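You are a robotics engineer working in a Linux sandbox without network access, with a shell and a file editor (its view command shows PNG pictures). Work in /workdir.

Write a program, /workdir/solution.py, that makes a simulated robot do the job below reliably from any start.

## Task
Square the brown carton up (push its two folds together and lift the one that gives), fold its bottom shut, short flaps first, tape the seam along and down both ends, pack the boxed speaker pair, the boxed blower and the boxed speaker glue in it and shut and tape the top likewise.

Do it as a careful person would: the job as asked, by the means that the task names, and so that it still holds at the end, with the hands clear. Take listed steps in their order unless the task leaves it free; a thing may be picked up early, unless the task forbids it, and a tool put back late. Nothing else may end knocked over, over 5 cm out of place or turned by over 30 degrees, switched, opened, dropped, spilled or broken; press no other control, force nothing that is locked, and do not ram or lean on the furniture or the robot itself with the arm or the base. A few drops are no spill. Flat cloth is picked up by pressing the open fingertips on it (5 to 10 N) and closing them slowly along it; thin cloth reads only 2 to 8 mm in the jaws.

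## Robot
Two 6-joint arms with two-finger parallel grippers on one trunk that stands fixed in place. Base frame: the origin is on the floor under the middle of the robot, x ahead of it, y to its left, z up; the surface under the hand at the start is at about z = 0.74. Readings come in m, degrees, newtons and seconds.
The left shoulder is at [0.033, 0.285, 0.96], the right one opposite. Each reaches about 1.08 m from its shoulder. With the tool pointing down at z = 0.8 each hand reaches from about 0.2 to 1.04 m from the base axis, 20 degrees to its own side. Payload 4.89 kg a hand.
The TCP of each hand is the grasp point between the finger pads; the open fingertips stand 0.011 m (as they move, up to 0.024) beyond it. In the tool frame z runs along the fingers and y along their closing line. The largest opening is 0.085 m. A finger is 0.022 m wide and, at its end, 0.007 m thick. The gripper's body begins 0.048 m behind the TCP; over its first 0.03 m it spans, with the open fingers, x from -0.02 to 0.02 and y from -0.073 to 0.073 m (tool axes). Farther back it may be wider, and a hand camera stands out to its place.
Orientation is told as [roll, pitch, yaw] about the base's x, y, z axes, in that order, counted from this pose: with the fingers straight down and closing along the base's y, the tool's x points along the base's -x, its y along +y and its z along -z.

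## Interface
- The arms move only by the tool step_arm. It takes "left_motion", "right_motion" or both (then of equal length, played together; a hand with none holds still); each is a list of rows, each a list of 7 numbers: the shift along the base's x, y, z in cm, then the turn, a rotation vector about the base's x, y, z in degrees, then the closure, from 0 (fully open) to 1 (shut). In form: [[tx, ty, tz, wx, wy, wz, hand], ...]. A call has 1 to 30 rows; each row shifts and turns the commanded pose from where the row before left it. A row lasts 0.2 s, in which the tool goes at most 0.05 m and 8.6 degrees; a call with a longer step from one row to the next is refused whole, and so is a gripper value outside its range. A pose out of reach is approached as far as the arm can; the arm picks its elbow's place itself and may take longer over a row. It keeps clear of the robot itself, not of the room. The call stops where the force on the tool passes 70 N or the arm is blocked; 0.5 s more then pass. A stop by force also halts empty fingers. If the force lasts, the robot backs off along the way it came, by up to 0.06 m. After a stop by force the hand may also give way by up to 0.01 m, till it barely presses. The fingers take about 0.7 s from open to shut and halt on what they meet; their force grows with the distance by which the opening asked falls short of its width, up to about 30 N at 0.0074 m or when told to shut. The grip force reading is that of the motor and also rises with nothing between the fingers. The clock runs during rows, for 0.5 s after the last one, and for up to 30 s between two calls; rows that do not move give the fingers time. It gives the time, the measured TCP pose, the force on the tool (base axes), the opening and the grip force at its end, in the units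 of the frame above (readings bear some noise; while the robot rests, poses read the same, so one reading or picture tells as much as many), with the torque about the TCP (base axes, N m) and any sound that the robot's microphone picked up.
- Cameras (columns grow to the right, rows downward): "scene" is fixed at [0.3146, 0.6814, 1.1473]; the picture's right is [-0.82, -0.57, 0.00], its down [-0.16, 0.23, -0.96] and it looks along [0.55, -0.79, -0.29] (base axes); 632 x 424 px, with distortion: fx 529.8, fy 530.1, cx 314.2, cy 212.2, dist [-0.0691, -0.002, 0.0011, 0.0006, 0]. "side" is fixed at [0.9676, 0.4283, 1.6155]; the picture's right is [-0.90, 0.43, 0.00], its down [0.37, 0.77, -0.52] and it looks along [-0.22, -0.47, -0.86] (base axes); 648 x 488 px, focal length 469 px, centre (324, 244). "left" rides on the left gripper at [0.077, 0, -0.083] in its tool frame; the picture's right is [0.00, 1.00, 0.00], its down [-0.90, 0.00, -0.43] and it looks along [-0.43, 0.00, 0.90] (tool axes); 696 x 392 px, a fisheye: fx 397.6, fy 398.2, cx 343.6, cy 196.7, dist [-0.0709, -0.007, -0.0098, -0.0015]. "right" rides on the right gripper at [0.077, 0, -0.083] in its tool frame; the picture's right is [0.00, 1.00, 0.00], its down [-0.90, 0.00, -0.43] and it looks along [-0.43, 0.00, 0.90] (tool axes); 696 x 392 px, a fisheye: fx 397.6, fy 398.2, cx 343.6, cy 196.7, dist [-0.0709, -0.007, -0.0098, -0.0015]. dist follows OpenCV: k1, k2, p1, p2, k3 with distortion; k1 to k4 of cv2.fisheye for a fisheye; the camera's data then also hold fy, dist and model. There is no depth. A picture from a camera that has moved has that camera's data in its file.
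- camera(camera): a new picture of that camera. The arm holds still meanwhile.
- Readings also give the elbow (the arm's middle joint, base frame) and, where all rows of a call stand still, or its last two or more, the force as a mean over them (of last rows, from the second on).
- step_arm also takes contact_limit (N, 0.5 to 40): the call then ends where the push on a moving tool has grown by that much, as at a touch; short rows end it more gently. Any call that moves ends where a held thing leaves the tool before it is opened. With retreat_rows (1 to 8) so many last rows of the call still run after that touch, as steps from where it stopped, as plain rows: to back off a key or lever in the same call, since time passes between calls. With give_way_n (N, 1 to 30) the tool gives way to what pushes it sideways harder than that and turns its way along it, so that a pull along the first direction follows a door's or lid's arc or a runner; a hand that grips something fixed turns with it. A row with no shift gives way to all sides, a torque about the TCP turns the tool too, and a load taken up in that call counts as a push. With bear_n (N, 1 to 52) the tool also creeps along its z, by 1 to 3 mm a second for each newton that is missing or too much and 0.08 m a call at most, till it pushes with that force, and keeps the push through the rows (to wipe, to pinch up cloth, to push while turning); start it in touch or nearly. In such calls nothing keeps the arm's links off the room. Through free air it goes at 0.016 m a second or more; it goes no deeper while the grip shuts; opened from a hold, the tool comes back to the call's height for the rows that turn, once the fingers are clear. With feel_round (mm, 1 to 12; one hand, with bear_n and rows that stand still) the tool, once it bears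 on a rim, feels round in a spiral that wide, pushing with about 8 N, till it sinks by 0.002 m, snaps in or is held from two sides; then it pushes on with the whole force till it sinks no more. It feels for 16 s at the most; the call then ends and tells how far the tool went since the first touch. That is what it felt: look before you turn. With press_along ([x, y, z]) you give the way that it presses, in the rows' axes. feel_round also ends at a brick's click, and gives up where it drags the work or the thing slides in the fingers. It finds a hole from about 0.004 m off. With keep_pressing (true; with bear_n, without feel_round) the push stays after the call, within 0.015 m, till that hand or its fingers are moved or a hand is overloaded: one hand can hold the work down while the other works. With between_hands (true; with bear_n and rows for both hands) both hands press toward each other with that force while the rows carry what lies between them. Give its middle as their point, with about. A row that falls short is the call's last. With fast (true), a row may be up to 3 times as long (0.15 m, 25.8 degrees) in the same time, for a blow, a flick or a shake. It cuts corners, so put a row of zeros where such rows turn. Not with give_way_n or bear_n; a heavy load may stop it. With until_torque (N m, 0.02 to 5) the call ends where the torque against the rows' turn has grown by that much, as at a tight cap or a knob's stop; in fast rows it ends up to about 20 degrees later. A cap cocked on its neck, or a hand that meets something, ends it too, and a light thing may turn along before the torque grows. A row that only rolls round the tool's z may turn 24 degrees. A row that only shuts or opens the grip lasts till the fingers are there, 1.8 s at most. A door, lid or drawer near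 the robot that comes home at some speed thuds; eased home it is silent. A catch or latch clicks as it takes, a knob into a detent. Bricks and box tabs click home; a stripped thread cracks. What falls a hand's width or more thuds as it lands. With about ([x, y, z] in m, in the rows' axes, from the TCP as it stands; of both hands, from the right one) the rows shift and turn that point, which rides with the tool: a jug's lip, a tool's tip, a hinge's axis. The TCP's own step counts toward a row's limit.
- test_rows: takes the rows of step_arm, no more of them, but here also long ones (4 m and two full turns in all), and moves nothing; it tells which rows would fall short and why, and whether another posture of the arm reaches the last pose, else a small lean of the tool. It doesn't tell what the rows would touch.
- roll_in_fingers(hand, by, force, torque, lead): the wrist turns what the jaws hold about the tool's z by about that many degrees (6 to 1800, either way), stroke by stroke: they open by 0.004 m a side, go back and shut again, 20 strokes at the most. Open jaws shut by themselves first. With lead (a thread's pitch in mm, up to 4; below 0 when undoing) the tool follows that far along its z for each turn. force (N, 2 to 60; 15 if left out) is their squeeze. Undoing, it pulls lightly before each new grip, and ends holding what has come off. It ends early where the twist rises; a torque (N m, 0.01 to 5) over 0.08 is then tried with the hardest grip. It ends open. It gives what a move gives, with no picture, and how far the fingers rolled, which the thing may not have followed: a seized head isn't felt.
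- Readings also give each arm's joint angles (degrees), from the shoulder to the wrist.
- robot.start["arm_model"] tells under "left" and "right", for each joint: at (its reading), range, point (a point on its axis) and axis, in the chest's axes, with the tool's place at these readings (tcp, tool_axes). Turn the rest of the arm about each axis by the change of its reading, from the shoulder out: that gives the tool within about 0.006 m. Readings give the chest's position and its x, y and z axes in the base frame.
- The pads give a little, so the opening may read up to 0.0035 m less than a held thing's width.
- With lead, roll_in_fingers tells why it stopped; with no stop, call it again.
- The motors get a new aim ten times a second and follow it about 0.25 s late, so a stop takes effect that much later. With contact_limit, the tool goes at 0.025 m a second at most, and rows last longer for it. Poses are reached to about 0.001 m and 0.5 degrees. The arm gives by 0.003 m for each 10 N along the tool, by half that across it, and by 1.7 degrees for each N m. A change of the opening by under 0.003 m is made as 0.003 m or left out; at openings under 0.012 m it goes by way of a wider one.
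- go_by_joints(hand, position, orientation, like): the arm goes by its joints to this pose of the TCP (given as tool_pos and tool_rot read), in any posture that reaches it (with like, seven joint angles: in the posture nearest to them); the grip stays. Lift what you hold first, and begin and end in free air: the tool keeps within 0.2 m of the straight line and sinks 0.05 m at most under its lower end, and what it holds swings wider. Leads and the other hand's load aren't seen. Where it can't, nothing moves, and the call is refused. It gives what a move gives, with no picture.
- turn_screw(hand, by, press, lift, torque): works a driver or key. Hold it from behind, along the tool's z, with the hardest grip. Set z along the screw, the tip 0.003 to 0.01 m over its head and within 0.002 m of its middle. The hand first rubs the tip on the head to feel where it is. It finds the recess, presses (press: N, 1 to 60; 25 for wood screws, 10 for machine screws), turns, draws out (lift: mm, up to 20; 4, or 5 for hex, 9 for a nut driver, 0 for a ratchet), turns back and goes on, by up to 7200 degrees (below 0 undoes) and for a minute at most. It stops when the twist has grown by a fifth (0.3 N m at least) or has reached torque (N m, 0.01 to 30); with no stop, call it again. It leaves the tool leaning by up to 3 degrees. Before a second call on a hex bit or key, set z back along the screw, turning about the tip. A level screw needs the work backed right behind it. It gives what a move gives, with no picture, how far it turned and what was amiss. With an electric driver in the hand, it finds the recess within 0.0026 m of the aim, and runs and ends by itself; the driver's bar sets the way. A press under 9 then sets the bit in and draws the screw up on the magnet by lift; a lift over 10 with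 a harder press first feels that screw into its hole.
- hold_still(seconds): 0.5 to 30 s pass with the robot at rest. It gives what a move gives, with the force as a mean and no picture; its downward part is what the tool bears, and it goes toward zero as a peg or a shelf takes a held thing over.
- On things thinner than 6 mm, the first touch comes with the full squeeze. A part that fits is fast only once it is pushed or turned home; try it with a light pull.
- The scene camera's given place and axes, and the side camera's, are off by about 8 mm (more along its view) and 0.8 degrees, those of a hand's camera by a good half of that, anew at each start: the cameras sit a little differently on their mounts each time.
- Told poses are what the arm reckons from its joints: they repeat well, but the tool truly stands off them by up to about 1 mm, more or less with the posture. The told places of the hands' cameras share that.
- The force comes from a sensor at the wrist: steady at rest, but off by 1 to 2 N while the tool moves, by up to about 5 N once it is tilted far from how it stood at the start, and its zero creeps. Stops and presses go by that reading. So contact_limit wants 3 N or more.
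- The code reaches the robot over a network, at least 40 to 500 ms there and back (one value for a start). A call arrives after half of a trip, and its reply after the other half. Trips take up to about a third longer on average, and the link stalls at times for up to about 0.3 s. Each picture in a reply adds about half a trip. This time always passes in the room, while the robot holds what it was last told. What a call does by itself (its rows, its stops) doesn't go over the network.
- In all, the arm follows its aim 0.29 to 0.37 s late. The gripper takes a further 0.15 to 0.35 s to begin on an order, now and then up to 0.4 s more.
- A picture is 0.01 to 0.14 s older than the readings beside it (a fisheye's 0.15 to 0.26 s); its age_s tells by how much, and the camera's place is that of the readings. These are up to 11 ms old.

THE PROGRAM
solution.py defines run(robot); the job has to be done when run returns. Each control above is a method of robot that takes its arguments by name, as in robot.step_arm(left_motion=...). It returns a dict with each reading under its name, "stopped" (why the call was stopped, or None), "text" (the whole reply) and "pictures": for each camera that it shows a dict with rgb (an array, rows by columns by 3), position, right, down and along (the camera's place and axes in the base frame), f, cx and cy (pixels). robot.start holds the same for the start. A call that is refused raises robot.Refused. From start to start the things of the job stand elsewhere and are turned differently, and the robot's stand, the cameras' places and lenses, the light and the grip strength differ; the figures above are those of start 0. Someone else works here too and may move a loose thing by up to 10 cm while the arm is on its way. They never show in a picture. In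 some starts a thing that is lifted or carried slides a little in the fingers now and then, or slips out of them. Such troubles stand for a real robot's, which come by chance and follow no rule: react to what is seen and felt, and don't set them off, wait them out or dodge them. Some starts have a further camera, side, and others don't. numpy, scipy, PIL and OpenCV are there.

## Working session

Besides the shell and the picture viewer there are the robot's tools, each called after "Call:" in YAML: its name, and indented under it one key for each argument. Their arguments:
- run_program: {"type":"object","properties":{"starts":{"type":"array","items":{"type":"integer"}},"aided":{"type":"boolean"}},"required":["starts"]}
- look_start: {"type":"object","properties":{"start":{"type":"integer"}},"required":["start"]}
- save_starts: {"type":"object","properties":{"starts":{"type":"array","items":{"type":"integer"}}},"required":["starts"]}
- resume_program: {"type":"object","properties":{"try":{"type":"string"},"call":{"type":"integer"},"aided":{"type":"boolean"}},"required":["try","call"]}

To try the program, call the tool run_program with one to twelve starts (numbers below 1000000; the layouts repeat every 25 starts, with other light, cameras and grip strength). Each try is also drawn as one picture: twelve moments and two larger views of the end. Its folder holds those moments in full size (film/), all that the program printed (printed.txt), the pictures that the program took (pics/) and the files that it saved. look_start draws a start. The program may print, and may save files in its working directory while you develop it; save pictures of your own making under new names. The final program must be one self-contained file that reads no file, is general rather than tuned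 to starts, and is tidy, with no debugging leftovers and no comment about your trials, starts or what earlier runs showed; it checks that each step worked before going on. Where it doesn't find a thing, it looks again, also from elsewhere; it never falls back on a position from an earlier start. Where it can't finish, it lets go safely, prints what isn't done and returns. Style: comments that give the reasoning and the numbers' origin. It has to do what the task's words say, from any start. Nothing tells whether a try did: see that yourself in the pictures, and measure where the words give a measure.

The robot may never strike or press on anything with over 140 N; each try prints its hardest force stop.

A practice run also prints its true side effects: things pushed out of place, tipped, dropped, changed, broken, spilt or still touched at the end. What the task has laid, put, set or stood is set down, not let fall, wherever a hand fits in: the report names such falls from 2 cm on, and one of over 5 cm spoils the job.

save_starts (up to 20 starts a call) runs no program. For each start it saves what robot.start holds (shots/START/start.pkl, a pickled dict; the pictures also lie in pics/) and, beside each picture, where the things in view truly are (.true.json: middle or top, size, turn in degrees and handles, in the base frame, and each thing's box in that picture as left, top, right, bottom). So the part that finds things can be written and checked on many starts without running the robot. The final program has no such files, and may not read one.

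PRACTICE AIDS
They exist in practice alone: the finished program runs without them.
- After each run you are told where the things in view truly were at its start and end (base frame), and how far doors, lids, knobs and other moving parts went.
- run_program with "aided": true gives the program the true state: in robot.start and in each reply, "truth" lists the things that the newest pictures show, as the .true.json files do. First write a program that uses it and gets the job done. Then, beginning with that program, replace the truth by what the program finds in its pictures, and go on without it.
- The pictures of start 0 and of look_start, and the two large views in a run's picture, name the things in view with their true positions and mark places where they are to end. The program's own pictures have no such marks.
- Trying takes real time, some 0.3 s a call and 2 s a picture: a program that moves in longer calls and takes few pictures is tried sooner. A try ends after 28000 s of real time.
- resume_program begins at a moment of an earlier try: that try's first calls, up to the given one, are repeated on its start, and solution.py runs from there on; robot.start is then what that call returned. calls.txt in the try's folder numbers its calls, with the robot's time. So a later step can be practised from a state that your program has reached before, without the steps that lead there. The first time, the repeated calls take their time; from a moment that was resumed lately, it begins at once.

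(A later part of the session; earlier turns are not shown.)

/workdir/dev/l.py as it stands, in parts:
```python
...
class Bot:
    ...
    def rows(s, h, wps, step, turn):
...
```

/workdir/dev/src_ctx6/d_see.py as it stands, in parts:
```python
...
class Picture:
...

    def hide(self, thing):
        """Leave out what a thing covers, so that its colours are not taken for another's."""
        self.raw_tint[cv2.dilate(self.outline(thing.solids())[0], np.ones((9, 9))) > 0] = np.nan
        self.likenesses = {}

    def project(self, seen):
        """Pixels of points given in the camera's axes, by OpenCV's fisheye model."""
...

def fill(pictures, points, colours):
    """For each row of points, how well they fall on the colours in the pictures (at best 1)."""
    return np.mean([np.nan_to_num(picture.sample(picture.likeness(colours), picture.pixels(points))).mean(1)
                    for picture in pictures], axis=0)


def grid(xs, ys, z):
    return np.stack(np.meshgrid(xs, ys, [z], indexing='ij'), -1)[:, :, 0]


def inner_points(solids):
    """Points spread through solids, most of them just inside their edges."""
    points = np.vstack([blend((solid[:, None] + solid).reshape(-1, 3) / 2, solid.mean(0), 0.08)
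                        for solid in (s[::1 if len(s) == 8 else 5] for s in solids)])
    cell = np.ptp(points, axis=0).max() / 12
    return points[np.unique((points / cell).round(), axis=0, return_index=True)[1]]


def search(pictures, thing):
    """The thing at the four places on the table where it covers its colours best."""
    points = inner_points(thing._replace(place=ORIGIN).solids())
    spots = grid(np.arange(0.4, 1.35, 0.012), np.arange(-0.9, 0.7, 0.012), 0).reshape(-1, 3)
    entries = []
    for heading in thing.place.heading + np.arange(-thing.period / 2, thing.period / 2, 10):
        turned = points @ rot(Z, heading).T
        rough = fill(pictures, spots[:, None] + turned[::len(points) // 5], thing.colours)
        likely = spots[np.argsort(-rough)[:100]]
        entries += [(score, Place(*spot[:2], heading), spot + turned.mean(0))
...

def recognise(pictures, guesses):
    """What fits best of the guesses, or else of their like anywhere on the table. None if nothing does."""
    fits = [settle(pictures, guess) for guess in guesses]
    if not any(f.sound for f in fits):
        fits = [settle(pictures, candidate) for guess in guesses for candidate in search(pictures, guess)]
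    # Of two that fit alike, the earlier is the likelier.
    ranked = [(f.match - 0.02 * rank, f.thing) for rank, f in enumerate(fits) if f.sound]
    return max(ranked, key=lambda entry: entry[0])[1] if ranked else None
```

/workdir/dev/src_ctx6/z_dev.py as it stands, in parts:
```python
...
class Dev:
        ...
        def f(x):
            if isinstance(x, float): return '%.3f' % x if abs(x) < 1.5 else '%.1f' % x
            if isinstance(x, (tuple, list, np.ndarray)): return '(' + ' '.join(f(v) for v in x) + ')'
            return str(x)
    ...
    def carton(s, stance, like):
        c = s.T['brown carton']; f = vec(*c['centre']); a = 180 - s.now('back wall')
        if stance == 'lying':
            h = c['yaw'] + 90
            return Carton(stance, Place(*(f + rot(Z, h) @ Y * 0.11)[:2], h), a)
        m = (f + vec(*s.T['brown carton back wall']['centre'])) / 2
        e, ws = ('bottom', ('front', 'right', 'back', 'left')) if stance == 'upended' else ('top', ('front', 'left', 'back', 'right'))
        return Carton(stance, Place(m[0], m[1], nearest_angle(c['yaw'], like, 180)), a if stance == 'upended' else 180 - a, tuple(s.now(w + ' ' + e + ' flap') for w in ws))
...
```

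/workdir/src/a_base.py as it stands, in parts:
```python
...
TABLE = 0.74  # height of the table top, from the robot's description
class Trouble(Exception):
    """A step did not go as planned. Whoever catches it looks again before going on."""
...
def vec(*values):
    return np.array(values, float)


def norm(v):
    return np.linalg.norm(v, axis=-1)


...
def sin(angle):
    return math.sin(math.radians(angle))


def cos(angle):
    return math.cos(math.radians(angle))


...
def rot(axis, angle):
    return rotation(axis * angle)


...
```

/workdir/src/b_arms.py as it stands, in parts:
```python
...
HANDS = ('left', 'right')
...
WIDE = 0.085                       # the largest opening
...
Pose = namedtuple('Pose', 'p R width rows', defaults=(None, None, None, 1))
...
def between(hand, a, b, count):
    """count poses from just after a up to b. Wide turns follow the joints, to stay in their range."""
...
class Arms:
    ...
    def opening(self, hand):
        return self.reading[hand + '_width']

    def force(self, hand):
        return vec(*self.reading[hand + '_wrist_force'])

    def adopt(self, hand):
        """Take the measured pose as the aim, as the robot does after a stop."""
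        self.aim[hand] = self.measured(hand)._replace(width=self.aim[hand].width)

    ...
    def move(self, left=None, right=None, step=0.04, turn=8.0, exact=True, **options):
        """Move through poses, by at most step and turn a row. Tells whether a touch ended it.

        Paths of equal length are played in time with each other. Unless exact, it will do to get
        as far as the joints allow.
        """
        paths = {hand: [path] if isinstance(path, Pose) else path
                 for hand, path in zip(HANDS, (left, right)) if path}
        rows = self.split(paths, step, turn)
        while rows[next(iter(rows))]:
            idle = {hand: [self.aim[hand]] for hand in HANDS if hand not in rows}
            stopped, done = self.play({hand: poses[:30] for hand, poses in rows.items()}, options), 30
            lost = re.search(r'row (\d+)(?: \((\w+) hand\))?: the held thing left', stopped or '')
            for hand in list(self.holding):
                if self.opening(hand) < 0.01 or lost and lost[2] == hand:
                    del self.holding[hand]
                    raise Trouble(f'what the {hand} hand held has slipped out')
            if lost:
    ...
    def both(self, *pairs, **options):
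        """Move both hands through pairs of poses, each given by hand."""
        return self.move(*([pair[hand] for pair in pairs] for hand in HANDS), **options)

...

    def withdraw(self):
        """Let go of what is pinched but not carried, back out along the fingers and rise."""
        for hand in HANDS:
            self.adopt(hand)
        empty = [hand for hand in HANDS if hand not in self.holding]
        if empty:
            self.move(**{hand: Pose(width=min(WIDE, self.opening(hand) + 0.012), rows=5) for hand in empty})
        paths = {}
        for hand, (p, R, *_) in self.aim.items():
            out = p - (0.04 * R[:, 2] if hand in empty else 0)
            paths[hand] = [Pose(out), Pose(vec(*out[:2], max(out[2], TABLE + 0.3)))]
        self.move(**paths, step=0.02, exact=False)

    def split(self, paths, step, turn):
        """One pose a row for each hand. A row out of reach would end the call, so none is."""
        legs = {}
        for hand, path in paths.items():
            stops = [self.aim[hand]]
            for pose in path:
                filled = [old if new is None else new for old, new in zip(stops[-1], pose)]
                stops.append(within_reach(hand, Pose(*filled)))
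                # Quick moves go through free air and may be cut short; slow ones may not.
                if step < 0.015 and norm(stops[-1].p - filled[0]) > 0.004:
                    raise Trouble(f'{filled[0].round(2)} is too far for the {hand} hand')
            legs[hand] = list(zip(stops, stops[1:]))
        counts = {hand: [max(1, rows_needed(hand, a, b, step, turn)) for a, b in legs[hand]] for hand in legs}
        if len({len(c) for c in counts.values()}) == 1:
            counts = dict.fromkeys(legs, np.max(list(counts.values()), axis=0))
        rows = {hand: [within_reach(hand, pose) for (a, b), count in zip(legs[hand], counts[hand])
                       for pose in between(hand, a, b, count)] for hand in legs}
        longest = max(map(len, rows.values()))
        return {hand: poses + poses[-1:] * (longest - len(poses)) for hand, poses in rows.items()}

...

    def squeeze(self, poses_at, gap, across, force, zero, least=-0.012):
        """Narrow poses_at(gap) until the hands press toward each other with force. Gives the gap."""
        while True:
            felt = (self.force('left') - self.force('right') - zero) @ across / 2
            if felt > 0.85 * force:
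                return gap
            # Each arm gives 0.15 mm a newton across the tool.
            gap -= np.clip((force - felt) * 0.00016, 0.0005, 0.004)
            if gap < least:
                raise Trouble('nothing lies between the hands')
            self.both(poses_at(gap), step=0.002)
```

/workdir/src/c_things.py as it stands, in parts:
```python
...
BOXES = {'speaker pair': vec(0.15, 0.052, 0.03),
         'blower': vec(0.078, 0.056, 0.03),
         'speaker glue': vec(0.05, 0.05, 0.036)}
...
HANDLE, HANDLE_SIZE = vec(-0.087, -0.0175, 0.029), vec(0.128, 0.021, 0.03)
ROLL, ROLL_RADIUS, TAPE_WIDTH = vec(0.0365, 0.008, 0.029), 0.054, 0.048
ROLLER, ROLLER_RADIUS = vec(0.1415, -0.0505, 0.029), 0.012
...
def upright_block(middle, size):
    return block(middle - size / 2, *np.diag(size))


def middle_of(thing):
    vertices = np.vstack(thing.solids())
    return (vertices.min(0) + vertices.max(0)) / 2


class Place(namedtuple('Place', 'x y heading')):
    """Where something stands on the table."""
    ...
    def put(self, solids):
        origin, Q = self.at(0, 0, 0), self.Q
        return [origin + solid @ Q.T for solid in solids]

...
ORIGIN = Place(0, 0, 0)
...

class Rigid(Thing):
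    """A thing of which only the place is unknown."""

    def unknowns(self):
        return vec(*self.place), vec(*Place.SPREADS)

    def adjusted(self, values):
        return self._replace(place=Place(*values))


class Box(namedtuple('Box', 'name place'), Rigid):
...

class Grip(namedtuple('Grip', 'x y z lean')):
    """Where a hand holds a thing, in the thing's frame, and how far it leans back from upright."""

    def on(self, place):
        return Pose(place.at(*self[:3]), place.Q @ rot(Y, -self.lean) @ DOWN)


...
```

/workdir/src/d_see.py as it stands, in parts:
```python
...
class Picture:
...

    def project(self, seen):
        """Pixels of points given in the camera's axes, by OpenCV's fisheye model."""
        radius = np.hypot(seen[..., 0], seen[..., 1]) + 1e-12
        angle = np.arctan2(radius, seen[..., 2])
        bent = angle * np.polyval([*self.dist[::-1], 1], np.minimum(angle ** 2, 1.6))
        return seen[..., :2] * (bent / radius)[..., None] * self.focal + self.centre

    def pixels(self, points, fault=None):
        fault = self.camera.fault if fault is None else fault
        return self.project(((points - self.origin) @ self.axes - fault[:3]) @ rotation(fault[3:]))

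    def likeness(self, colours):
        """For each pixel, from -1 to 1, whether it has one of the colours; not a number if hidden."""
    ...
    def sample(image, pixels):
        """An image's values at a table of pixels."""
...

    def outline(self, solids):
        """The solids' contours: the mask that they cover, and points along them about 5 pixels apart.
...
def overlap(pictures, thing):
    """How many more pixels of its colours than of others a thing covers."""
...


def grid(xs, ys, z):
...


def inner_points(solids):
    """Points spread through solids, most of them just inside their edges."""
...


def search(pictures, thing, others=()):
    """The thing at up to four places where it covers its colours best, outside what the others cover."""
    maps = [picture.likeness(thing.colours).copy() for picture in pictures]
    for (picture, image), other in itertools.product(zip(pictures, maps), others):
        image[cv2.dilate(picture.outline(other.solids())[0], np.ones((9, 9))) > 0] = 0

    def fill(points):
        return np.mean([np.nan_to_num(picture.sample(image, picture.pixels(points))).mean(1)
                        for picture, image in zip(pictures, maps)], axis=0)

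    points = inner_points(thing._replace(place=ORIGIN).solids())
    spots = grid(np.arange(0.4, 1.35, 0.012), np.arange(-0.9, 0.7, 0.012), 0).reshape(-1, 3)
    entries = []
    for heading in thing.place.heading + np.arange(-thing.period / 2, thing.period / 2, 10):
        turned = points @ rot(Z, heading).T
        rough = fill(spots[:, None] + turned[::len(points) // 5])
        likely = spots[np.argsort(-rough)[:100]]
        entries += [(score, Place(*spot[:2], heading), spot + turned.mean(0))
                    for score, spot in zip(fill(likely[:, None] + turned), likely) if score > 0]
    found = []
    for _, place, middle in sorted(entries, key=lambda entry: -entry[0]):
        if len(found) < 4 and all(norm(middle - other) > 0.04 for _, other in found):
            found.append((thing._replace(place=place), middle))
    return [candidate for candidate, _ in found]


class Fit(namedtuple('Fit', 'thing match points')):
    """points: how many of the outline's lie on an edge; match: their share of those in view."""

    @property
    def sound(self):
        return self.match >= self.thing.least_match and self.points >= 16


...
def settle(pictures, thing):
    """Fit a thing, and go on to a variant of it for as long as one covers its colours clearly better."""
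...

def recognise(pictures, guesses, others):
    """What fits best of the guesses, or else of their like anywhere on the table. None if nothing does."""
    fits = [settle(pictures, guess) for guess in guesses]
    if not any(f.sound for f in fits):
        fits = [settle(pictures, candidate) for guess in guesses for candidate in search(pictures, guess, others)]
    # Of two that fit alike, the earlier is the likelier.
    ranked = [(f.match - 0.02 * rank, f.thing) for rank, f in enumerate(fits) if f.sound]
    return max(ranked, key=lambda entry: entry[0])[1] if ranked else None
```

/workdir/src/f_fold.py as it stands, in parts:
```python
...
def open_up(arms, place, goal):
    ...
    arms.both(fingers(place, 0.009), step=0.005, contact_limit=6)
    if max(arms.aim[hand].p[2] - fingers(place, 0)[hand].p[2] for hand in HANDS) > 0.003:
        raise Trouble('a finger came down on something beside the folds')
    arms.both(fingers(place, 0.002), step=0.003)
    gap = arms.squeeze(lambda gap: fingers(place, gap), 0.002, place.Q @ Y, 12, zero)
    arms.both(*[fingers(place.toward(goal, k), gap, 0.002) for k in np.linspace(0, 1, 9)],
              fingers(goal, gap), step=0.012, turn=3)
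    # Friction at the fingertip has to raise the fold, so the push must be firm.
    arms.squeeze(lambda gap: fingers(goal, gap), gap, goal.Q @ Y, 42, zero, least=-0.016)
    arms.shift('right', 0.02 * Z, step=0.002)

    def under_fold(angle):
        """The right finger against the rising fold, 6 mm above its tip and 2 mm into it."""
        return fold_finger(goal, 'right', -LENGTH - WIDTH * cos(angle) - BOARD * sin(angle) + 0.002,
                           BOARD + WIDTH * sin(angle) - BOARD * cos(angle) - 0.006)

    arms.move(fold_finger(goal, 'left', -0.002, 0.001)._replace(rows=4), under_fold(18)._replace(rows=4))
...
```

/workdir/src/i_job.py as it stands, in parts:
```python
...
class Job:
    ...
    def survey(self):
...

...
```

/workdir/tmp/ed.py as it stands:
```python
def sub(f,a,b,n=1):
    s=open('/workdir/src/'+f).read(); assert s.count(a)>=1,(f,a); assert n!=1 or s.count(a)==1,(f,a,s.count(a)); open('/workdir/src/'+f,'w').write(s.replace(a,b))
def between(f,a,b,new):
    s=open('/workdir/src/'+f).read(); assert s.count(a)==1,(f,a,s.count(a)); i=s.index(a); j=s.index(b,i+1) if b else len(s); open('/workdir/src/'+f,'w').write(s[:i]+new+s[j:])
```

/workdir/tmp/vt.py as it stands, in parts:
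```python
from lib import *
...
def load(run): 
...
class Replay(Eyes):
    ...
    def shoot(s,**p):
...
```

View /workdir/tmp/s.png

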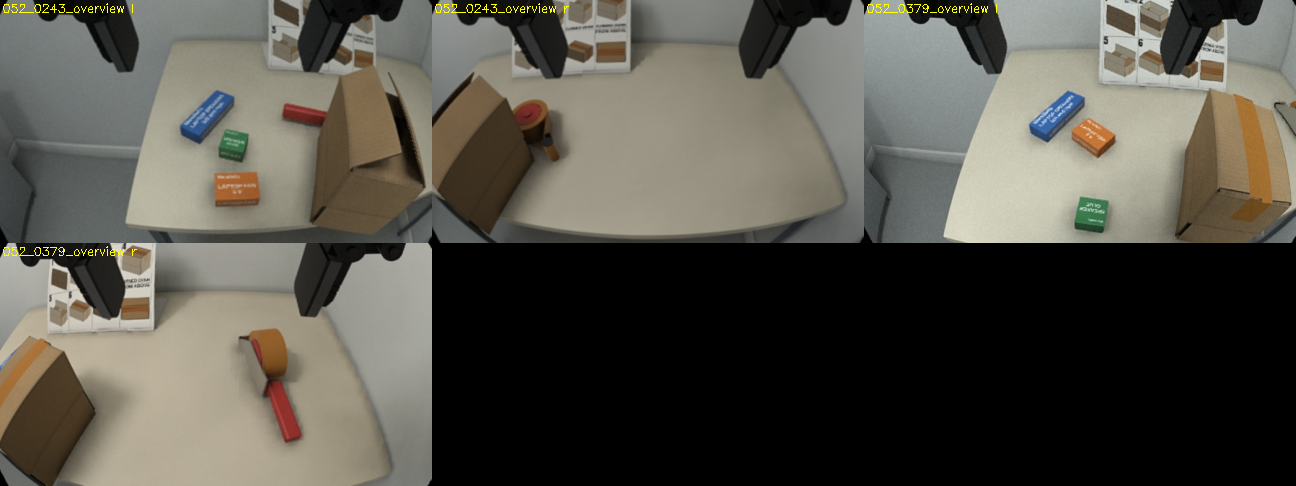

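```bash
cd /workdir/tmp && python - <<'E'
from ed import *
# squeeze limit relative; withdraw eases off first
between('b_arms.py',"    def squeeze(self",None,'''    def squeeze(self, poses_at, gap, across, force, zero):
        """Narrow poses_at(gap) until the hands press toward each other with force. Gives the gap."""
        least = gap - 0.016
        while True:
            felt = (self.force('left') - self.force('right') - zero) @ across / 2
            if felt > 0.85 * force:
                return gap
            # Each arm gives 0.15 mm a newton across the tool.
            gap -= np.clip((force - felt) * 0.00016, 0.0005, 0.004)
            if gap < least:
                raise Trouble('nothing lies between the hands')
            self.both(poses_at(gap), step=0.002)


''')
sub('f_fold.py',", 42, zero, least=-0.016)",", 42, zero)")
between('b_arms.py',"    def withdraw(self):","        paths = {}\n",'''    def withdraw(self):
        """Ease off what is pressed or pinched but not carried, back out along the fingers and rise."""
        for hand in HANDS:
            self.adopt(hand)
        empty = [hand for hand in HANDS if hand not in self.holding]
        # Giving way by 1.5 mm a newton frees the hand; the sensor's own offset makes little of that.
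        self.move(**{hand: Pose(self.aim[hand].p + np.clip(0.0015 * self.force(hand), -0.02, 0.02),
                                width=min(WIDE, self.opening(hand) + 0.012), rows=6) for hand in empty}, exact=False)
''')
sub('b_arms.py',"        while rows[next(iter(rows))]:","        while any(rows.values()):")
sub('b_arms.py',"longest = max(map(len, rows.values()))","longest = max(map(len, rows.values()), default=0)")
# the gun in any pose
between('c_things.py',"class Rigid(Thing):","class Grip(",'''class Box(namedtuple('Box', 'name place'), Thing):
    dull_below = TABLE + 0.015  # seen at a slant, its glossy sides mirror the table

    @property
    def size(self):
        return BOXES[self.name]

    @property
    def colours(self):
        return (self.name,)

    @property
    def period(self):
        return 90 if self.size[0] == self.size[1] else 180

    def solids(self):
        return self.place.put([upright_block(self.size[2] / 2 * Z, self.size)])

    def unknowns(self):
        return vec(*self.place), vec(*Place.SPREADS)

    def adjusted(self, values):
        return self._replace(place=Place(*values))


class Gun(namedtuple('Gun', 'place roll pitch', defaults=(0, 0)), Thing):
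    """roll (about its length) and pitch (nose down) are zero unless it has fallen."""
    name, colours, period, least_match = 'tape gun', ('tape', 'handle'), 360, 0.6
    COLOURED = upright_block(HANDLE, HANDLE_SIZE), cylinder(ROLL, ROLL_RADIUS, TAPE_WIDTH)
    HULL = np.vstack([*COLOURED, cylinder(ROLL, 0.04, 2 * ROLL[2]), cylinder(ROLLER, ROLLER_RADIUS, 2 * ROLLER[2])])
    # Roll and pitch in which it can rest: on either side, on either edge, and on its nose.
    RESTS = (0, 0), (180, -4), (90, -7), (-90, -21), (-90, 50)
    PROPPED = tuple(itertools.product(range(-135, 181, 45), (-35, 0, 35, 65)))

    @property
    def is_flat(self):
        return math.hypot(self.roll, self.pitch) < 3

    @property
    def axes(self):
        return self.place.Q @ rot(Y, self.pitch) @ rot(X, self.roll)

    def at(self, points):
        axes = self.axes
        return self.place.at(0, 0, -(self.HULL @ axes[2]).min()) + points @ axes.T

    def solids(self):
        return [self.at(solid) for solid in self.COLOURED]

    def unknowns(self):
        return vec(*self.place, self.roll, self.pitch), vec(*Place.SPREADS, *[0.01 if self.is_flat else 8] * 2)

    def adjusted(self, values):
        return Gun(Place(*values[:3]), *values[3:])


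''')
sub('c_things.py','''def middle_of(thing):''','''def cylinder(middle, radius, height):
    return np.array([middle + vec(radius * cos(a), radius * sin(a), z)
                     for a in range(0, 360, 15) for z in (-height / 2, height / 2)])


def middle_of(thing):''')
sub('d_see.py','''    def project(self, seen):''','''    def hide(self, thing):
        """Leave out what a thing covers, so that its colours are not taken for another's."""
        self.raw_tint[cv2.dilate(self.outline(thing.solids())[0], np.ones((9, 9))) > 0] = np.nan
        self.likenesses = {}

    def project(self, seen):''')
between('d_see.py',"def search(pictures","class Fit(",'''def fill(pictures, points, colours):
    """For each row of points, how well they fall on the colours in the pictures (at best 1)."""
    return np.mean([np.nan_to_num(picture.sample(picture.likeness(colours), picture.pixels(points))).mean(1)
                    for picture in pictures], axis=0)


def search(pictures, things):
    """Of the things, put anywhere on the table, the eight at most that cover their colours best."""
    spots = grid(np.arange(0.4, 1.35, 0.012), np.arange(-0.9, 0.7, 0.012), 0).reshape(-1, 3)
    found = []
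    for thing in things:
        points, entries, middles = inner_points(thing._replace(place=ORIGIN).solids()), [], []
        likely = spots
        for heading in thing.place.heading + np.arange(-thing.period / 2, thing.period / 2, 10):
            turned = points @ rot(Z, heading).T
            rough = fill(pictures, spots[:, None] + turned[::len(points) // 5], thing.colours)
            likely = spots[np.argsort(-rough)[:100]]
            entries += [(score, Place(*spot[:2], heading), spot + turned.mean(0))
                        for score, spot in zip(fill(pictures, likely[:, None] + turned, thing.colours), likely)]
        for score, place, middle in sorted(entries, key=lambda entry: -entry[0]):
            if score > 0 and len(middles) < 4 and all(norm(middle - other) > 0.04 for other in middles):
                middles.append(middle)
                found.append((score, thing._replace(place=place)))
    return [thing for _, thing in sorted(found, key=lambda entry: -entry[0])[:8]]


'''.replace("        likely = spots\n",""))
between('d_see.py',"def recognise(",None,'''def recognise(pictures, guesses):
    """What fits best of the guesses, or else of their like anywhere on the table. None if nothing does."""
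    def rounds():
        yield guesses
        for things in (guesses, *guesses[0].fallen()):
            yield search(pictures, things)

    for candidates in rounds():
        fits = [settle(pictures, candidate) for candidate in candidates]
        # Of two that fit alike, the earlier is the likelier.
        ranked = [(f.match - 0.02 * rank, f.thing) for rank, f in enumerate(fits) if f.sound]
        if ranked:
            return max(ranked, key=lambda entry: entry[0])[1]
    return None


''')
E
cat > t7.py <<'E'
from vt import *
import sys
for run,ks in (('052_start34',(217,221)),('052_start39',(379,383)),('052_start40',(243,247))):
    recs=load(run); E=Replay(recs); E.survey()
    idx=[k for k,(f,r) in enumerate(recs) if int(f.split('rec_')[1][:4]) in ks]
    P=[];rgb=[]
    for k in idx: E.k=k; P+=E.shoot(); rgb+=E.rgb
    c=E.T.carton('upended',-22)
    for p in P: p.hide(c)
    t=time.time(); cands=search(P,[Gun(ORIGIN,*r) for r in Gun.RESTS]); g=E.T.T['red tape gun']; print(run,'%.0fs'%(time.time()-t),g['handles'],g['tilt'])
    for cand in cands[:6]:
        F=settle(P,cand); print('  ',cand.roll,cand.pitch,'->',vec(*F.thing.place,F.thing.roll,F.thing.pitch).round(2),'%.2f'%F.match,F.points,'ov %.0f'%overlap(P,F.thing),F.thing.at(HANDLE).round(3))
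E
python t7.py
```

```text
Traceback (most recent call last):
  File "/workdir/tmp/t7.py", line 4, in <module>
    recs=load(run); E=Replay(recs); E.survey()
                                    ~~~~~~~~^^
  File "lib_all", line 920, in survey
    candidates = search(pictures, Carton('lying', ORIGIN, FLAT))
  File "lib_all", line 739, in search
    points, entries, middles = inner_points(thing._replace(place=ORIGIN).solids()), [], []
                                            ^^^^^^^^^^^^^^
AttributeError: 'str' object has no attribute '_replace'. Did you mean: 'replace'?
```

```bash
cd /workdir; wc -l src/*.py; cat src/a_base.py; cat src/b_arms.py
```

```text
   72 src/a_base.py
  265 src/b_arms.py
   13 src/build.py
  235 src/c_things.py
  257 src/d_see.py
  167 src/e_eyes.py
  200 src/f_fold.py
  191 src/g_tools.py
   83 src/h_plan.py
  222 src/i_job.py
  110 src/z_dev.py
 1815 total
"""Squares up a flat carton, tapes its bottom, packs three boxes into it and tapes its top."""
import contextlib
import itertools
import math
import re
from collections import namedtuple

import cv2
import numpy as np
from scipy.spatial.transform import Rotation

# ---------------------------------------------------------------------------------------------
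# Geometry. Lengths are in metres, angles in degrees, forces in newtons.
# ---------------------------------------------------------------------------------------------

X, Y, Z = np.eye(3)
TABLE = 0.74  # height of the table top, from the robot's description


class Trouble(Exception):
    """A step did not go as planned. Whoever catches it looks again before going on."""


class Lost(Exception):
    """The job cannot go on."""


def vec(*values):
    return np.array(values, float)


def norm(v):
    return np.linalg.norm(v, axis=-1)


def unit(v):
    return v / norm(v)[..., None]


def sin(angle):
    return math.sin(math.radians(angle))


def cos(angle):
    return math.cos(math.radians(angle))


def bearing(v):
    return math.degrees(math.atan2(v[1], v[0]))


def nearest_angle(angle, like, period):
    """The one of angle + k * period that lies nearest to like."""
    return (angle - like + period / 2) % period - period / 2 + like


def rotation(rotation_vector):
    return Rotation.from_rotvec(rotation_vector, degrees=True).as_matrix()


def rot(axis, angle):
    return rotation(axis * angle)


def turn_between(R0, R1):
    return Rotation.from_matrix(R1 @ R0.T).as_rotvec(degrees=True)


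def blend(a, b, share):
    return a + (b - a) * share


# ---------------------------------------------------------------------------------------------
# The arms
# ---------------------------------------------------------------------------------------------

HANDS = ('left', 'right')
SIDE = {'left': 1, 'right': -1}
DOWN = np.diag([-1.0, 1.0, -1.0])  # tool axes at roll = pitch = yaw = 0
MIRROR = np.diag([1.0, -1.0, 1.0])
WIDE = 0.085                       # the largest opening
SHOULDER = vec(0.06, -0.42, 0.96)  # where the right arm's first two axes cross (arm_model)
STRETCH = 0.805                    # upper arm and forearm add up to 0.817; keep a little in hand

# A pose of a hand: TCP, tool axes, opening, and the least number of rows to get there.
# What is left as None stays as it was.
Pose = namedtuple('Pose', 'p R width rows', defaults=(None, None, None, 1))


def tips(point, R, width, edge=0.0):
    """The pose that has the fingertips at point; edge picks a spot along their 22 mm width.

    The tips stand 11 mm beyond the TCP when open and swing out to 24.5 mm as they shut.
    """
    length = 0.0245 - 0.0135 * (width / WIDE) ** 2.2
    return Pose(point - R @ vec(edge, 0, length), R, width)


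def aloft(x, y, z, heading=0, lean=0):
    return Pose(vec(x, y, z), rot(Z, heading) @ rot(Y, -lean) @ DOWN, WIDE)


PARKED = {'left': aloft(0.6, 0.3, 1.1), 'right': aloft(0.6, -0.5, 1.1)}


def raised(pose, height):
    return pose._replace(p=pose.p + height * Z)


def posture(hand, pose):
    """The arm's heading and three wrist angles at a pose, and the span from shoulder to wrist.

    From arm_model: the wrist's centre lies 0.242 behind the TCP and 0.134 beside the plane of the
    arm, and the forearm ends 0.1 short of it. The left arm is the mirror image of the right.
    """
    p, R = (MIRROR @ pose.p, MIRROR @ pose.R @ MIRROR) if hand == 'left' else pose[:2]
    wrist = p - 0.242 * R[:, 2] - SHOULDER
    heading = bearing(wrist) - math.degrees(math.asin(min(1, 0.134 / norm(wrist[:2]))))
    ahead, beside = rot(Z, heading)[:, :2].T
    link = unit(np.cross(R[:, 2], beside))
    pitch = bearing((link @ ahead, -link[2]))
    swing = math.degrees(math.acos(R[:, 2] @ beside))
    spin = bearing((-link @ R[:, 0], np.cross(R[:, 0], link) @ R[:, 2]))
    forearm = wrist - 0.1 * link
    return vec(heading, pitch, swing, spin), math.hypot(forearm @ ahead, forearm[2])


def axes_of(hand, angles):
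    """The tool axes that belong to the angles of posture()."""
    R = rot(Z, angles[0]) @ rot(Y, angles[1]) @ rot(X, 90 - angles[2]) @ DOWN @ rot(Z, angles[3])
    return MIRROR @ R @ MIRROR if hand == 'left' else R


def span(hand, pose):
    return posture(hand, pose)[1]


def outward(hand, point):
    """The level direction from a hand's shoulder to a point."""
    shoulder = MIRROR @ SHOULDER if hand == 'left' else SHOULDER
    return unit((point - shoulder) * vec(1, 1, 0))


def within_reach(hand, pose):
    """The pose, drawn toward the shoulder as far as is needed to reach it."""
    for _ in range(3):
        excess = span(hand, pose) - STRETCH
        if excess > 0:
            pose = pose._replace(p=pose.p - excess * outward(hand, pose.p))
    return pose


def between(hand, a, b, count):
    """count poses from just after a up to b. Wide turns follow the joints, to stay in their range."""
    shares = np.arange(1, count + 1) / count
    turn = turn_between(a.R, b.R)
    first, last = posture(hand, a)[0], posture(hand, b)[0]
    if norm(turn) > 40 or abs(last[3] - first[3]) > 180:
        axes = [axes_of(hand, blend(first, last, k)) for k in shares]
    else:
        axes = [rotation(turn * k) @ a.R for k in shares]
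    return [Pose(blend(a.p, b.p, k), R, b.width) for k, R in zip(shares, axes)]


def rows_needed(hand, a, b, step, turn):
    axes = [a.R] + [pose.R for pose in between(hand, a, b, 10)]
    angle = 10.3 * max(norm(turn_between(u, v)) for u, v in zip(axes, axes[1:]))
    return max(b.rows, math.ceil(norm(b.p - a.p) / step - 1e-6), math.ceil(angle / turn - 1e-6))


class Arms:
    """Moves the hands through absolute poses and keeps what they feel and hear."""

    def __init__(self, robot):
        self.robot = robot
        self.reading = robot.start
        self.aim = {hand: self.measured(hand)._replace(width=WIDE) for hand in HANDS}
        self.holding = {}  # for each hand that carries something, the pose in which it took it
        self.heard = ''

    def measured(self, hand):
        R = Rotation.from_euler('xyz', self.reading[hand + '_tool_rot'], degrees=True).as_matrix()
        return Pose(vec(*self.reading[hand + '_tool_pos']), R @ DOWN, self.opening(hand))

    def opening(self, hand):
        return self.reading[hand + '_width']

    def force(self, hand):
        return vec(*self.reading[hand + '_wrist_force'])

    def adopt(self, hand):
        """Take the measured pose as the aim, as the robot does after a stop."""
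        self.aim[hand] = self.measured(hand)._replace(width=self.aim[hand].width)

    def rest(self):
        """Stand still for a moment, so that poses and forces read steady."""
        self.reading = self.robot.hold_still(seconds=0.5)

    def move(self, left=None, right=None, step=0.04, turn=8.0, exact=True, **options):
        """Move through poses, by at most step and turn a row. Tells whether a touch ended it.

        Paths of equal length are played in time with each other. Unless exact, it will do to get
        as far as the joints allow.
        """
        paths = {hand: [path] if isinstance(path, Pose) else path
                 for hand, path in zip(HANDS, (left, right)) if path}
        rows = self.split(paths, step, turn)
        while any(rows.values()):
            idle = {hand: [self.aim[hand]] for hand in HANDS if hand not in rows}
            stopped, done = self.play({hand: poses[:30] for hand, poses in rows.items()}, options), 30
            lost = re.search(r'row (\d+)(?: \((\w+) hand\))?: the held thing left', stopped or '')
            for hand in list(self.holding):
                if self.opening(hand) < 0.01 or lost and lost[2] == hand:
                    del self.holding[hand]
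                    raise Trouble(f'what the {hand} hand held has slipped out')
            if lost:
                # The robot takes a flap that springs off the fingers for a lost load. Go on, and
                # renew the other hand's push, which the stop has ended.
                if idle:
                    self.play(idle, {})
                rest = {hand: poses[min(int(lost[1]), len(poses)) - 1:] for hand, poses in rows.items()}
                rows, done = self.split(rest, step, turn), 0
            elif stopped and 'contact_limit' in options and 'changed by' in stopped:
                return True
            elif stopped and not exact and not self.reading['stopped']:
                return False
            elif stopped:
                raise Trouble(stopped)
            rows = {hand: poses[done:] for hand, poses in rows.items()}
        return False

    def both(self, *pairs, **options):
        """Move both hands through pairs of poses, each given by hand."""
        return self.move(*([pair[hand] for pair in pairs] for hand in HANDS), **options)

    def one(self, hand, *poses, **options):
        return self.move(**{hand: list(poses)}, **options)

    def shift(self, hand, offset, **options):
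        return self.one(hand, Pose(self.aim[hand].p + offset), **options)

    def alone(self, hand, *poses):
        """Move a hand while the other gets out of its way."""
        self.move(**{**PARKED, hand: list(poses)})

    def set_opening(self, hand, width):
        self.one(hand, Pose(width=width, rows=5))

    def withdraw(self):
        """Ease off what is pressed or pinched but not carried, back out along the fingers and rise."""
        for hand in HANDS:
            self.adopt(hand)
        empty = [hand for hand in HANDS if hand not in self.holding]
        # Giving way by 1.5 mm a newton frees the hand; the sensor's own offset makes little of that.
        self.move(**{hand: Pose(self.aim[hand].p + np.clip(0.0015 * self.force(hand), -0.02, 0.02),
                                width=min(WIDE, self.opening(hand) + 0.012), rows=6) for hand in empty}, exact=False)
        paths = {}
        for hand, (p, R, *_) in self.aim.items():
            out = p - (0.04 * R[:, 2] if hand in empty else 0)
            paths[hand] = [Pose(out), Pose(vec(*out[:2], max(out[2], TABLE + 0.3)))]
        self.move(**paths, step=0.02, exact=False)

    def split(self, paths, step, turn):
        """One pose a row for each hand. A row out of reach would end the call, so none is."""
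        legs = {}
        for hand, path in paths.items():
            stops = [self.aim[hand]]
            for pose in path:
                filled = [old if new is None else new for old, new in zip(stops[-1], pose)]
                stops.append(within_reach(hand, Pose(*filled)))
                # Quick moves go through free air and may be cut short; slow ones may not.
                if step < 0.015 and norm(stops[-1].p - filled[0]) > 0.004:
                    raise Trouble(f'{filled[0].round(2)} is too far for the {hand} hand')
            legs[hand] = list(zip(stops, stops[1:]))
        counts = {hand: [max(1, rows_needed(hand, a, b, step, turn)) for a, b in legs[hand]] for hand in legs}
        if len({len(c) for c in counts.values()}) == 1:
            counts = dict.fromkeys(legs, np.max(list(counts.values()), axis=0))
        rows = {hand: [within_reach(hand, pose) for (a, b), count in zip(legs[hand], counts[hand])
                       for pose in between(hand, a, b, count)] for hand in legs}
        longest = max(map(len, rows.values()), default=0)
        return {hand: poses + poses[-1:] * (longest - len(poses)) for hand, poses in rows.items()}

    def play(self, rows, options):
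        """One call of step_arm. Gives the reason why it stopped, if it did."""
        motions = {}
        for hand, poses in rows.items():
            motions[hand + '_motion'] = [
                [float(v) for v in (*100 * (b.p - a.p), *turn_between(a.R, b.R), 1 - b.width / WIDE)]
                for a, b in zip([self.aim[hand]] + poses, poses)]
        self.reading = self.robot.step_arm(**motions, **options)
        self.heard += ' '.join(re.findall(r'heard: .*', self.reading['text']))
        stopped = self.reading['stopped']
        self.aim.update({hand: poses[-1] for hand, poses in rows.items()})
        for hand in HANDS:
            aim, there = self.aim[hand], self.measured(hand)
            if self.reading['stopped'] or 'bear_n' in options and hand in rows:
                self.adopt(hand)
            elif norm(there.p - aim.p) > 0.02 or norm(turn_between(there.R, aim.R)) > 10:
                self.adopt(hand)
                stopped = f'the {hand} hand fell short of its aim'
        return stopped

    def press(self, hand, way, force, zero, stiffness=3300, most=0.02):
        """Move a hand along way until it pushes with that force. zero: its reading in free air.

        The stiffness (N/m) is the arm's own unless what it pushes on gives more.
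        """
        gone, before = 0.0, np.inf
        for _ in range(12):
            missing = force + (self.force(hand) - zero) @ way
            if abs(missing) < max(1.2, 0.15 * force):
                return gone
            # While the force hardly grows, something soft is giving way: take longer steps.
            eager = 2 if 0.8 * before < missing else 1
            step, before = np.clip(eager * missing / stiffness, -0.005, 0.005), abs(missing)
            gone += step
            if gone > most:
                break
            self.shift(hand, step * way, step=0.003)
        if missing > force / 2:
            raise Trouble(f'the {hand} hand found nothing to press on')
        return gone

    def squeeze(self, poses_at, gap, across, force, zero):
        """Narrow poses_at(gap) until the hands press toward each other with force. Gives the gap."""
        least = gap - 0.016
        while True:
            felt = (self.force('left') - self.force('right') - zero) @ across / 2
            if felt > 0.85 * force:
                return gap
            # Each arm gives 0.15 mm a newton across the tool.
            gap -= np.clip((force - felt) * 0.00016, 0.0005, 0.004)
            if gap < least:
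                raise Trouble('nothing lies between the hands')
            self.both(poses_at(gap), step=0.002)
```

```bash
cd /workdir; cat src/c_things.py
```

```text
# ---------------------------------------------------------------------------------------------
# The things of the job, by their catalogue measures. Each is a set of convex solids of known
# colours. unknowns() gives what a look may correct, and by about how much; variants() gives the
# states that lie too far apart for that.
# ---------------------------------------------------------------------------------------------

BOARD = 0.003                  # thickness of the card
LENGTH, WIDTH = 0.22, 0.15     # the carton's inside
HEIGHT = 0.102                 # from hinge to hinge of a long wall
FLAP = 0.076
TUCK = 0.004                   # the short flaps hinge this much lower, to lie under the long ones
END, FLANK = (LENGTH + BOARD) / 2, (WIDTH + BOARD) / 2  # from the middle to the flaps' hinges
FLAT = 1.5                     # the angle between the walls of the flat carton
RIGHT, FAR, LEFT, NEAR = range(4)

# Boxes in the order of packing: length, width, height.
BOXES = {'speaker pair': vec(0.15, 0.052, 0.03),
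         'blower': vec(0.078, 0.056, 0.03),
         'speaker glue': vec(0.05, 0.05, 0.036)}

# The tape gun lies on its side. In its frame x runs to the nose and z up from the table.
HANDLE, HANDLE_SIZE = vec(-0.087, -0.0175, 0.029), vec(0.128, 0.021, 0.03)
ROLL, ROLL_RADIUS, TAPE_WIDTH = vec(0.0365, 0.008, 0.029), 0.054, 0.048
ROLLER, ROLLER_RADIUS = vec(0.1415, -0.0505, 0.029), 0.012

CUBE = np.array(list(itertools.product((0, 1), repeat=3)), float)


def block(corner, *edges):
    """The vertices of the block that three edges span from a corner."""
    return corner + CUBE @ np.array(edges)


def upright_block(middle, size):
    return block(middle - size / 2, *np.diag(size))


def cylinder(middle, radius, height):
    return np.array([middle + vec(radius * cos(a), radius * sin(a), z)
                     for a in range(0, 360, 15) for z in (-height / 2, height / 2)])


def middle_of(thing):
    vertices = np.vstack(thing.solids())
    return (vertices.min(0) + vertices.max(0)) / 2


class Place(namedtuple('Place', 'x y heading')):
    """Where something stands on the table."""
    SPREADS = 0.02, 0.02, 12

    @property
    def Q(self):
        return rot(Z, self.heading)

    def at(self, x, y, z):
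        """A point given in the thing's own axes, with z counted from the table."""
        return vec(self.x, self.y, TABLE) + self.Q @ vec(x, y, z)

    def put(self, solids):
        origin, Q = self.at(0, 0, 0), self.Q
        return [origin + solid @ Q.T for solid in solids]

    def moved(self, offset):
        return Place(self.x + offset[0], self.y + offset[1], self.heading)

    def is_near(self, other, distance, angle):
        return math.dist(self[:2], other[:2]) < distance and abs(nearest_angle(self.heading - other.heading, 0, 360)) < angle

    def toward(self, other, share):
        return Place(*blend(vec(*self), vec(*other), share))


ORIGIN = Place(0, 0, 0)


class Thing:
    least_match = 0.72  # the share of its outline that must lie on edges
    dull_below = 0.0    # the height under which its outline cannot be trusted

    def variants(self):
        return []


class Carton(namedtuple('Carton', 'stance place corner flaps', defaults=((0,) * 4,)), Thing):
    """The carton as it is now.

    stance: 'lying' on a long wall, 'upended' on its open top flaps, 'tipped' onto its far end
            while it is turned over, or 'upright' on its bottom.
    place:  lying, the middle of its left fold, with x along the tube and away from the robot;
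            else the middle of its walls, with x along the seam and away from the robot.
    corner: the angle between the walls, 90 when it is square.
    flaps:  how far those being worked on are folded in: right, far, left, near.
    """
    name, colours, period = 'carton', ('card', 'tape'), 180

    @property
    def Q(self):
        return self.place.Q

    @property
    def rim(self):
        """The height of the long flaps' hinges over the table, when it stands."""
        return HEIGHT + (FLAP - 0.001 if self.stance == 'upended' else BOARD / 2)

    @property
    def waist(self):
        """The height of its middle over the table, when it is square."""
        return {'lying': FLANK + BOARD / 2, 'tipped': END + BOARD / 2}.get(self.stance, self.rim - HEIGHT / 2)

    def at(self, x, y, z):
        """A point in the standing carton's axes, with z counted from its rim."""
        return self.place.at(x, y, self.rim + z)

    def solids(self):
        """Four walls and eight flaps. The walls hinge on their inner faces, the flaps at mid-thickness."""
        along, across = LENGTH / 2 * X, WIDTH / 2 * vec(cos(self.corner), sin(self.corner), 0)
        corners = [-along - across, along - across, along + across, across - along]
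        below = 90 if self.stance == 'upright' else 0
        solids = []
        for k, (a, b) in enumerate(zip(corners, corners[1:] + corners[:1])):
            run = unit(b - a)
            out, half = vec(run[1], -run[0], 0), HEIGHT / 2 - (TUCK if k in (FAR, NEAR) else 0)
            solids.append(block(a - half * Z, b - a, BOARD * out, 2 * half * Z))
            for up, angle in ((Z, self.flaps[k]), (-Z, below)):
                face = BOARD * (out * cos(angle) + up * sin(angle))
                hinge = a + 0.002 * run + BOARD / 2 * out + half * up
                solids.append(block(hinge - face / 2, b - a - 0.004 * run, face,
                                    FLAP * (up * cos(angle) - out * sin(angle))))
        if self.stance == 'lying':
            return self.place.put((solid - corners[0]) @ np.array([-Y, Z, -X]) + BOARD * Z for solid in solids)
        # Out of square, it tips a little further to rest on its end wall.
        tip = rot(Y, 90) @ rot(Z, 90 - self.corner) if self.stance == 'tipped' else np.eye(3)
        return self.place.put(solid @ tip.T + self.waist * Z for solid in solids)

    def unknowns(self):
        return (vec(*self.place, self.corner, *self.flaps),
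                vec(*Place.SPREADS, 8 if self.corner > 5 else 0.3, *[0.3 if self.stance == 'lying' else 6] * 4))

    def adjusted(self, values):
        return Carton(self.stance, Place(*values[:3]), values[3], tuple(values[4:]))

    def variants(self):
        if self.stance == 'lying':
            return [self._replace(corner=corner) for corner in (FLAT, *range(15, 120, 15))]
        return [self._replace(flaps=(*self.flaps[:k], angle, *self.flaps[k + 1:]))
                for k in range(4) for angle in (0, 50, 90)]


class Box(namedtuple('Box', 'name place'), Thing):
    dull_below = TABLE + 0.015  # seen at a slant, its glossy sides mirror the table

    @property
    def size(self):
        return BOXES[self.name]

    @property
    def colours(self):
        return (self.name,)

    @property
    def period(self):
        return 90 if self.size[0] == self.size[1] else 180

    def solids(self):
        return self.place.put([upright_block(self.size[2] / 2 * Z, self.size)])

    def unknowns(self):
        return vec(*self.place), vec(*Place.SPREADS)

    def adjusted(self, values):
        return self._replace(place=Place(*values))


class Gun(namedtuple('Gun', 'place roll pitch', defaults=(0, 0)), Thing):
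    """roll (about its length) and pitch (nose down) are zero unless it has fallen."""
    name, colours, period, least_match = 'tape gun', ('tape', 'handle'), 360, 0.6
    COLOURED = upright_block(HANDLE, HANDLE_SIZE), cylinder(ROLL, ROLL_RADIUS, TAPE_WIDTH)
    HULL = np.vstack([*COLOURED, cylinder(ROLL, 0.04, 2 * ROLL[2]), cylinder(ROLLER, ROLLER_RADIUS, 2 * ROLLER[2])])
    # Roll and pitch in which it can rest: on either side, on either edge, and on its nose.
    RESTS = (0, 0), (180, -4), (90, -7), (-90, -21), (-90, 50)
    PROPPED = tuple(itertools.product(range(-135, 181, 45), (-35, 0, 35, 65)))

    @property
    def is_flat(self):
        return math.hypot(self.roll, self.pitch) < 3

    @property
    def axes(self):
        return self.place.Q @ rot(Y, self.pitch) @ rot(X, self.roll)

    def at(self, points):
        axes = self.axes
        return self.place.at(0, 0, -(self.HULL @ axes[2]).min()) + points @ axes.T

    def solids(self):
        return [self.at(solid) for solid in self.COLOURED]

    def unknowns(self):
        return vec(*self.place, self.roll, self.pitch), vec(*Place.SPREADS, *[0.01 if self.is_flat else 8] * 2)

    def adjusted(self, values):
        return Gun(Place(*values[:3]), *values[3:])


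class Grip(namedtuple('Grip', 'x y z lean')):
    """Where a hand holds a thing, in the thing's frame, and how far it leans back from upright."""

    def on(self, place):
        return Pose(place.at(*self[:3]), place.Q @ rot(Y, -self.lean) @ DOWN)


class Held(namedtuple('Held', 'thing hand grip'), Thing):
    """A thing in a hand, given by its pose. Between the pads it can slide two ways and turn."""
    least_match = 0.5  # a finger hides part of it

    @property
    def colours(self):
        return self.thing.colours

    def solids(self):
        p, R = self.grip.on(self.thing.place)[:2]
        return [self.hand.p + (solid - p) @ R @ self.hand.R.T for solid in self.thing.solids()]

    def unknowns(self):
        return vec(*self.grip), vec(0.01, 0.0005, 0.01, 12)

    def adjusted(self, values):
        return self._replace(grip=Grip(*values))

    def variants(self):
        return [self._replace(grip=Grip(self.grip.x + slide, *self.grip[1:3], self.grip.lean + turn))
                for slide in (-0.03, -0.015, 0, 0.015, 0.03) for turn in range(-45, 46, 15)]
```

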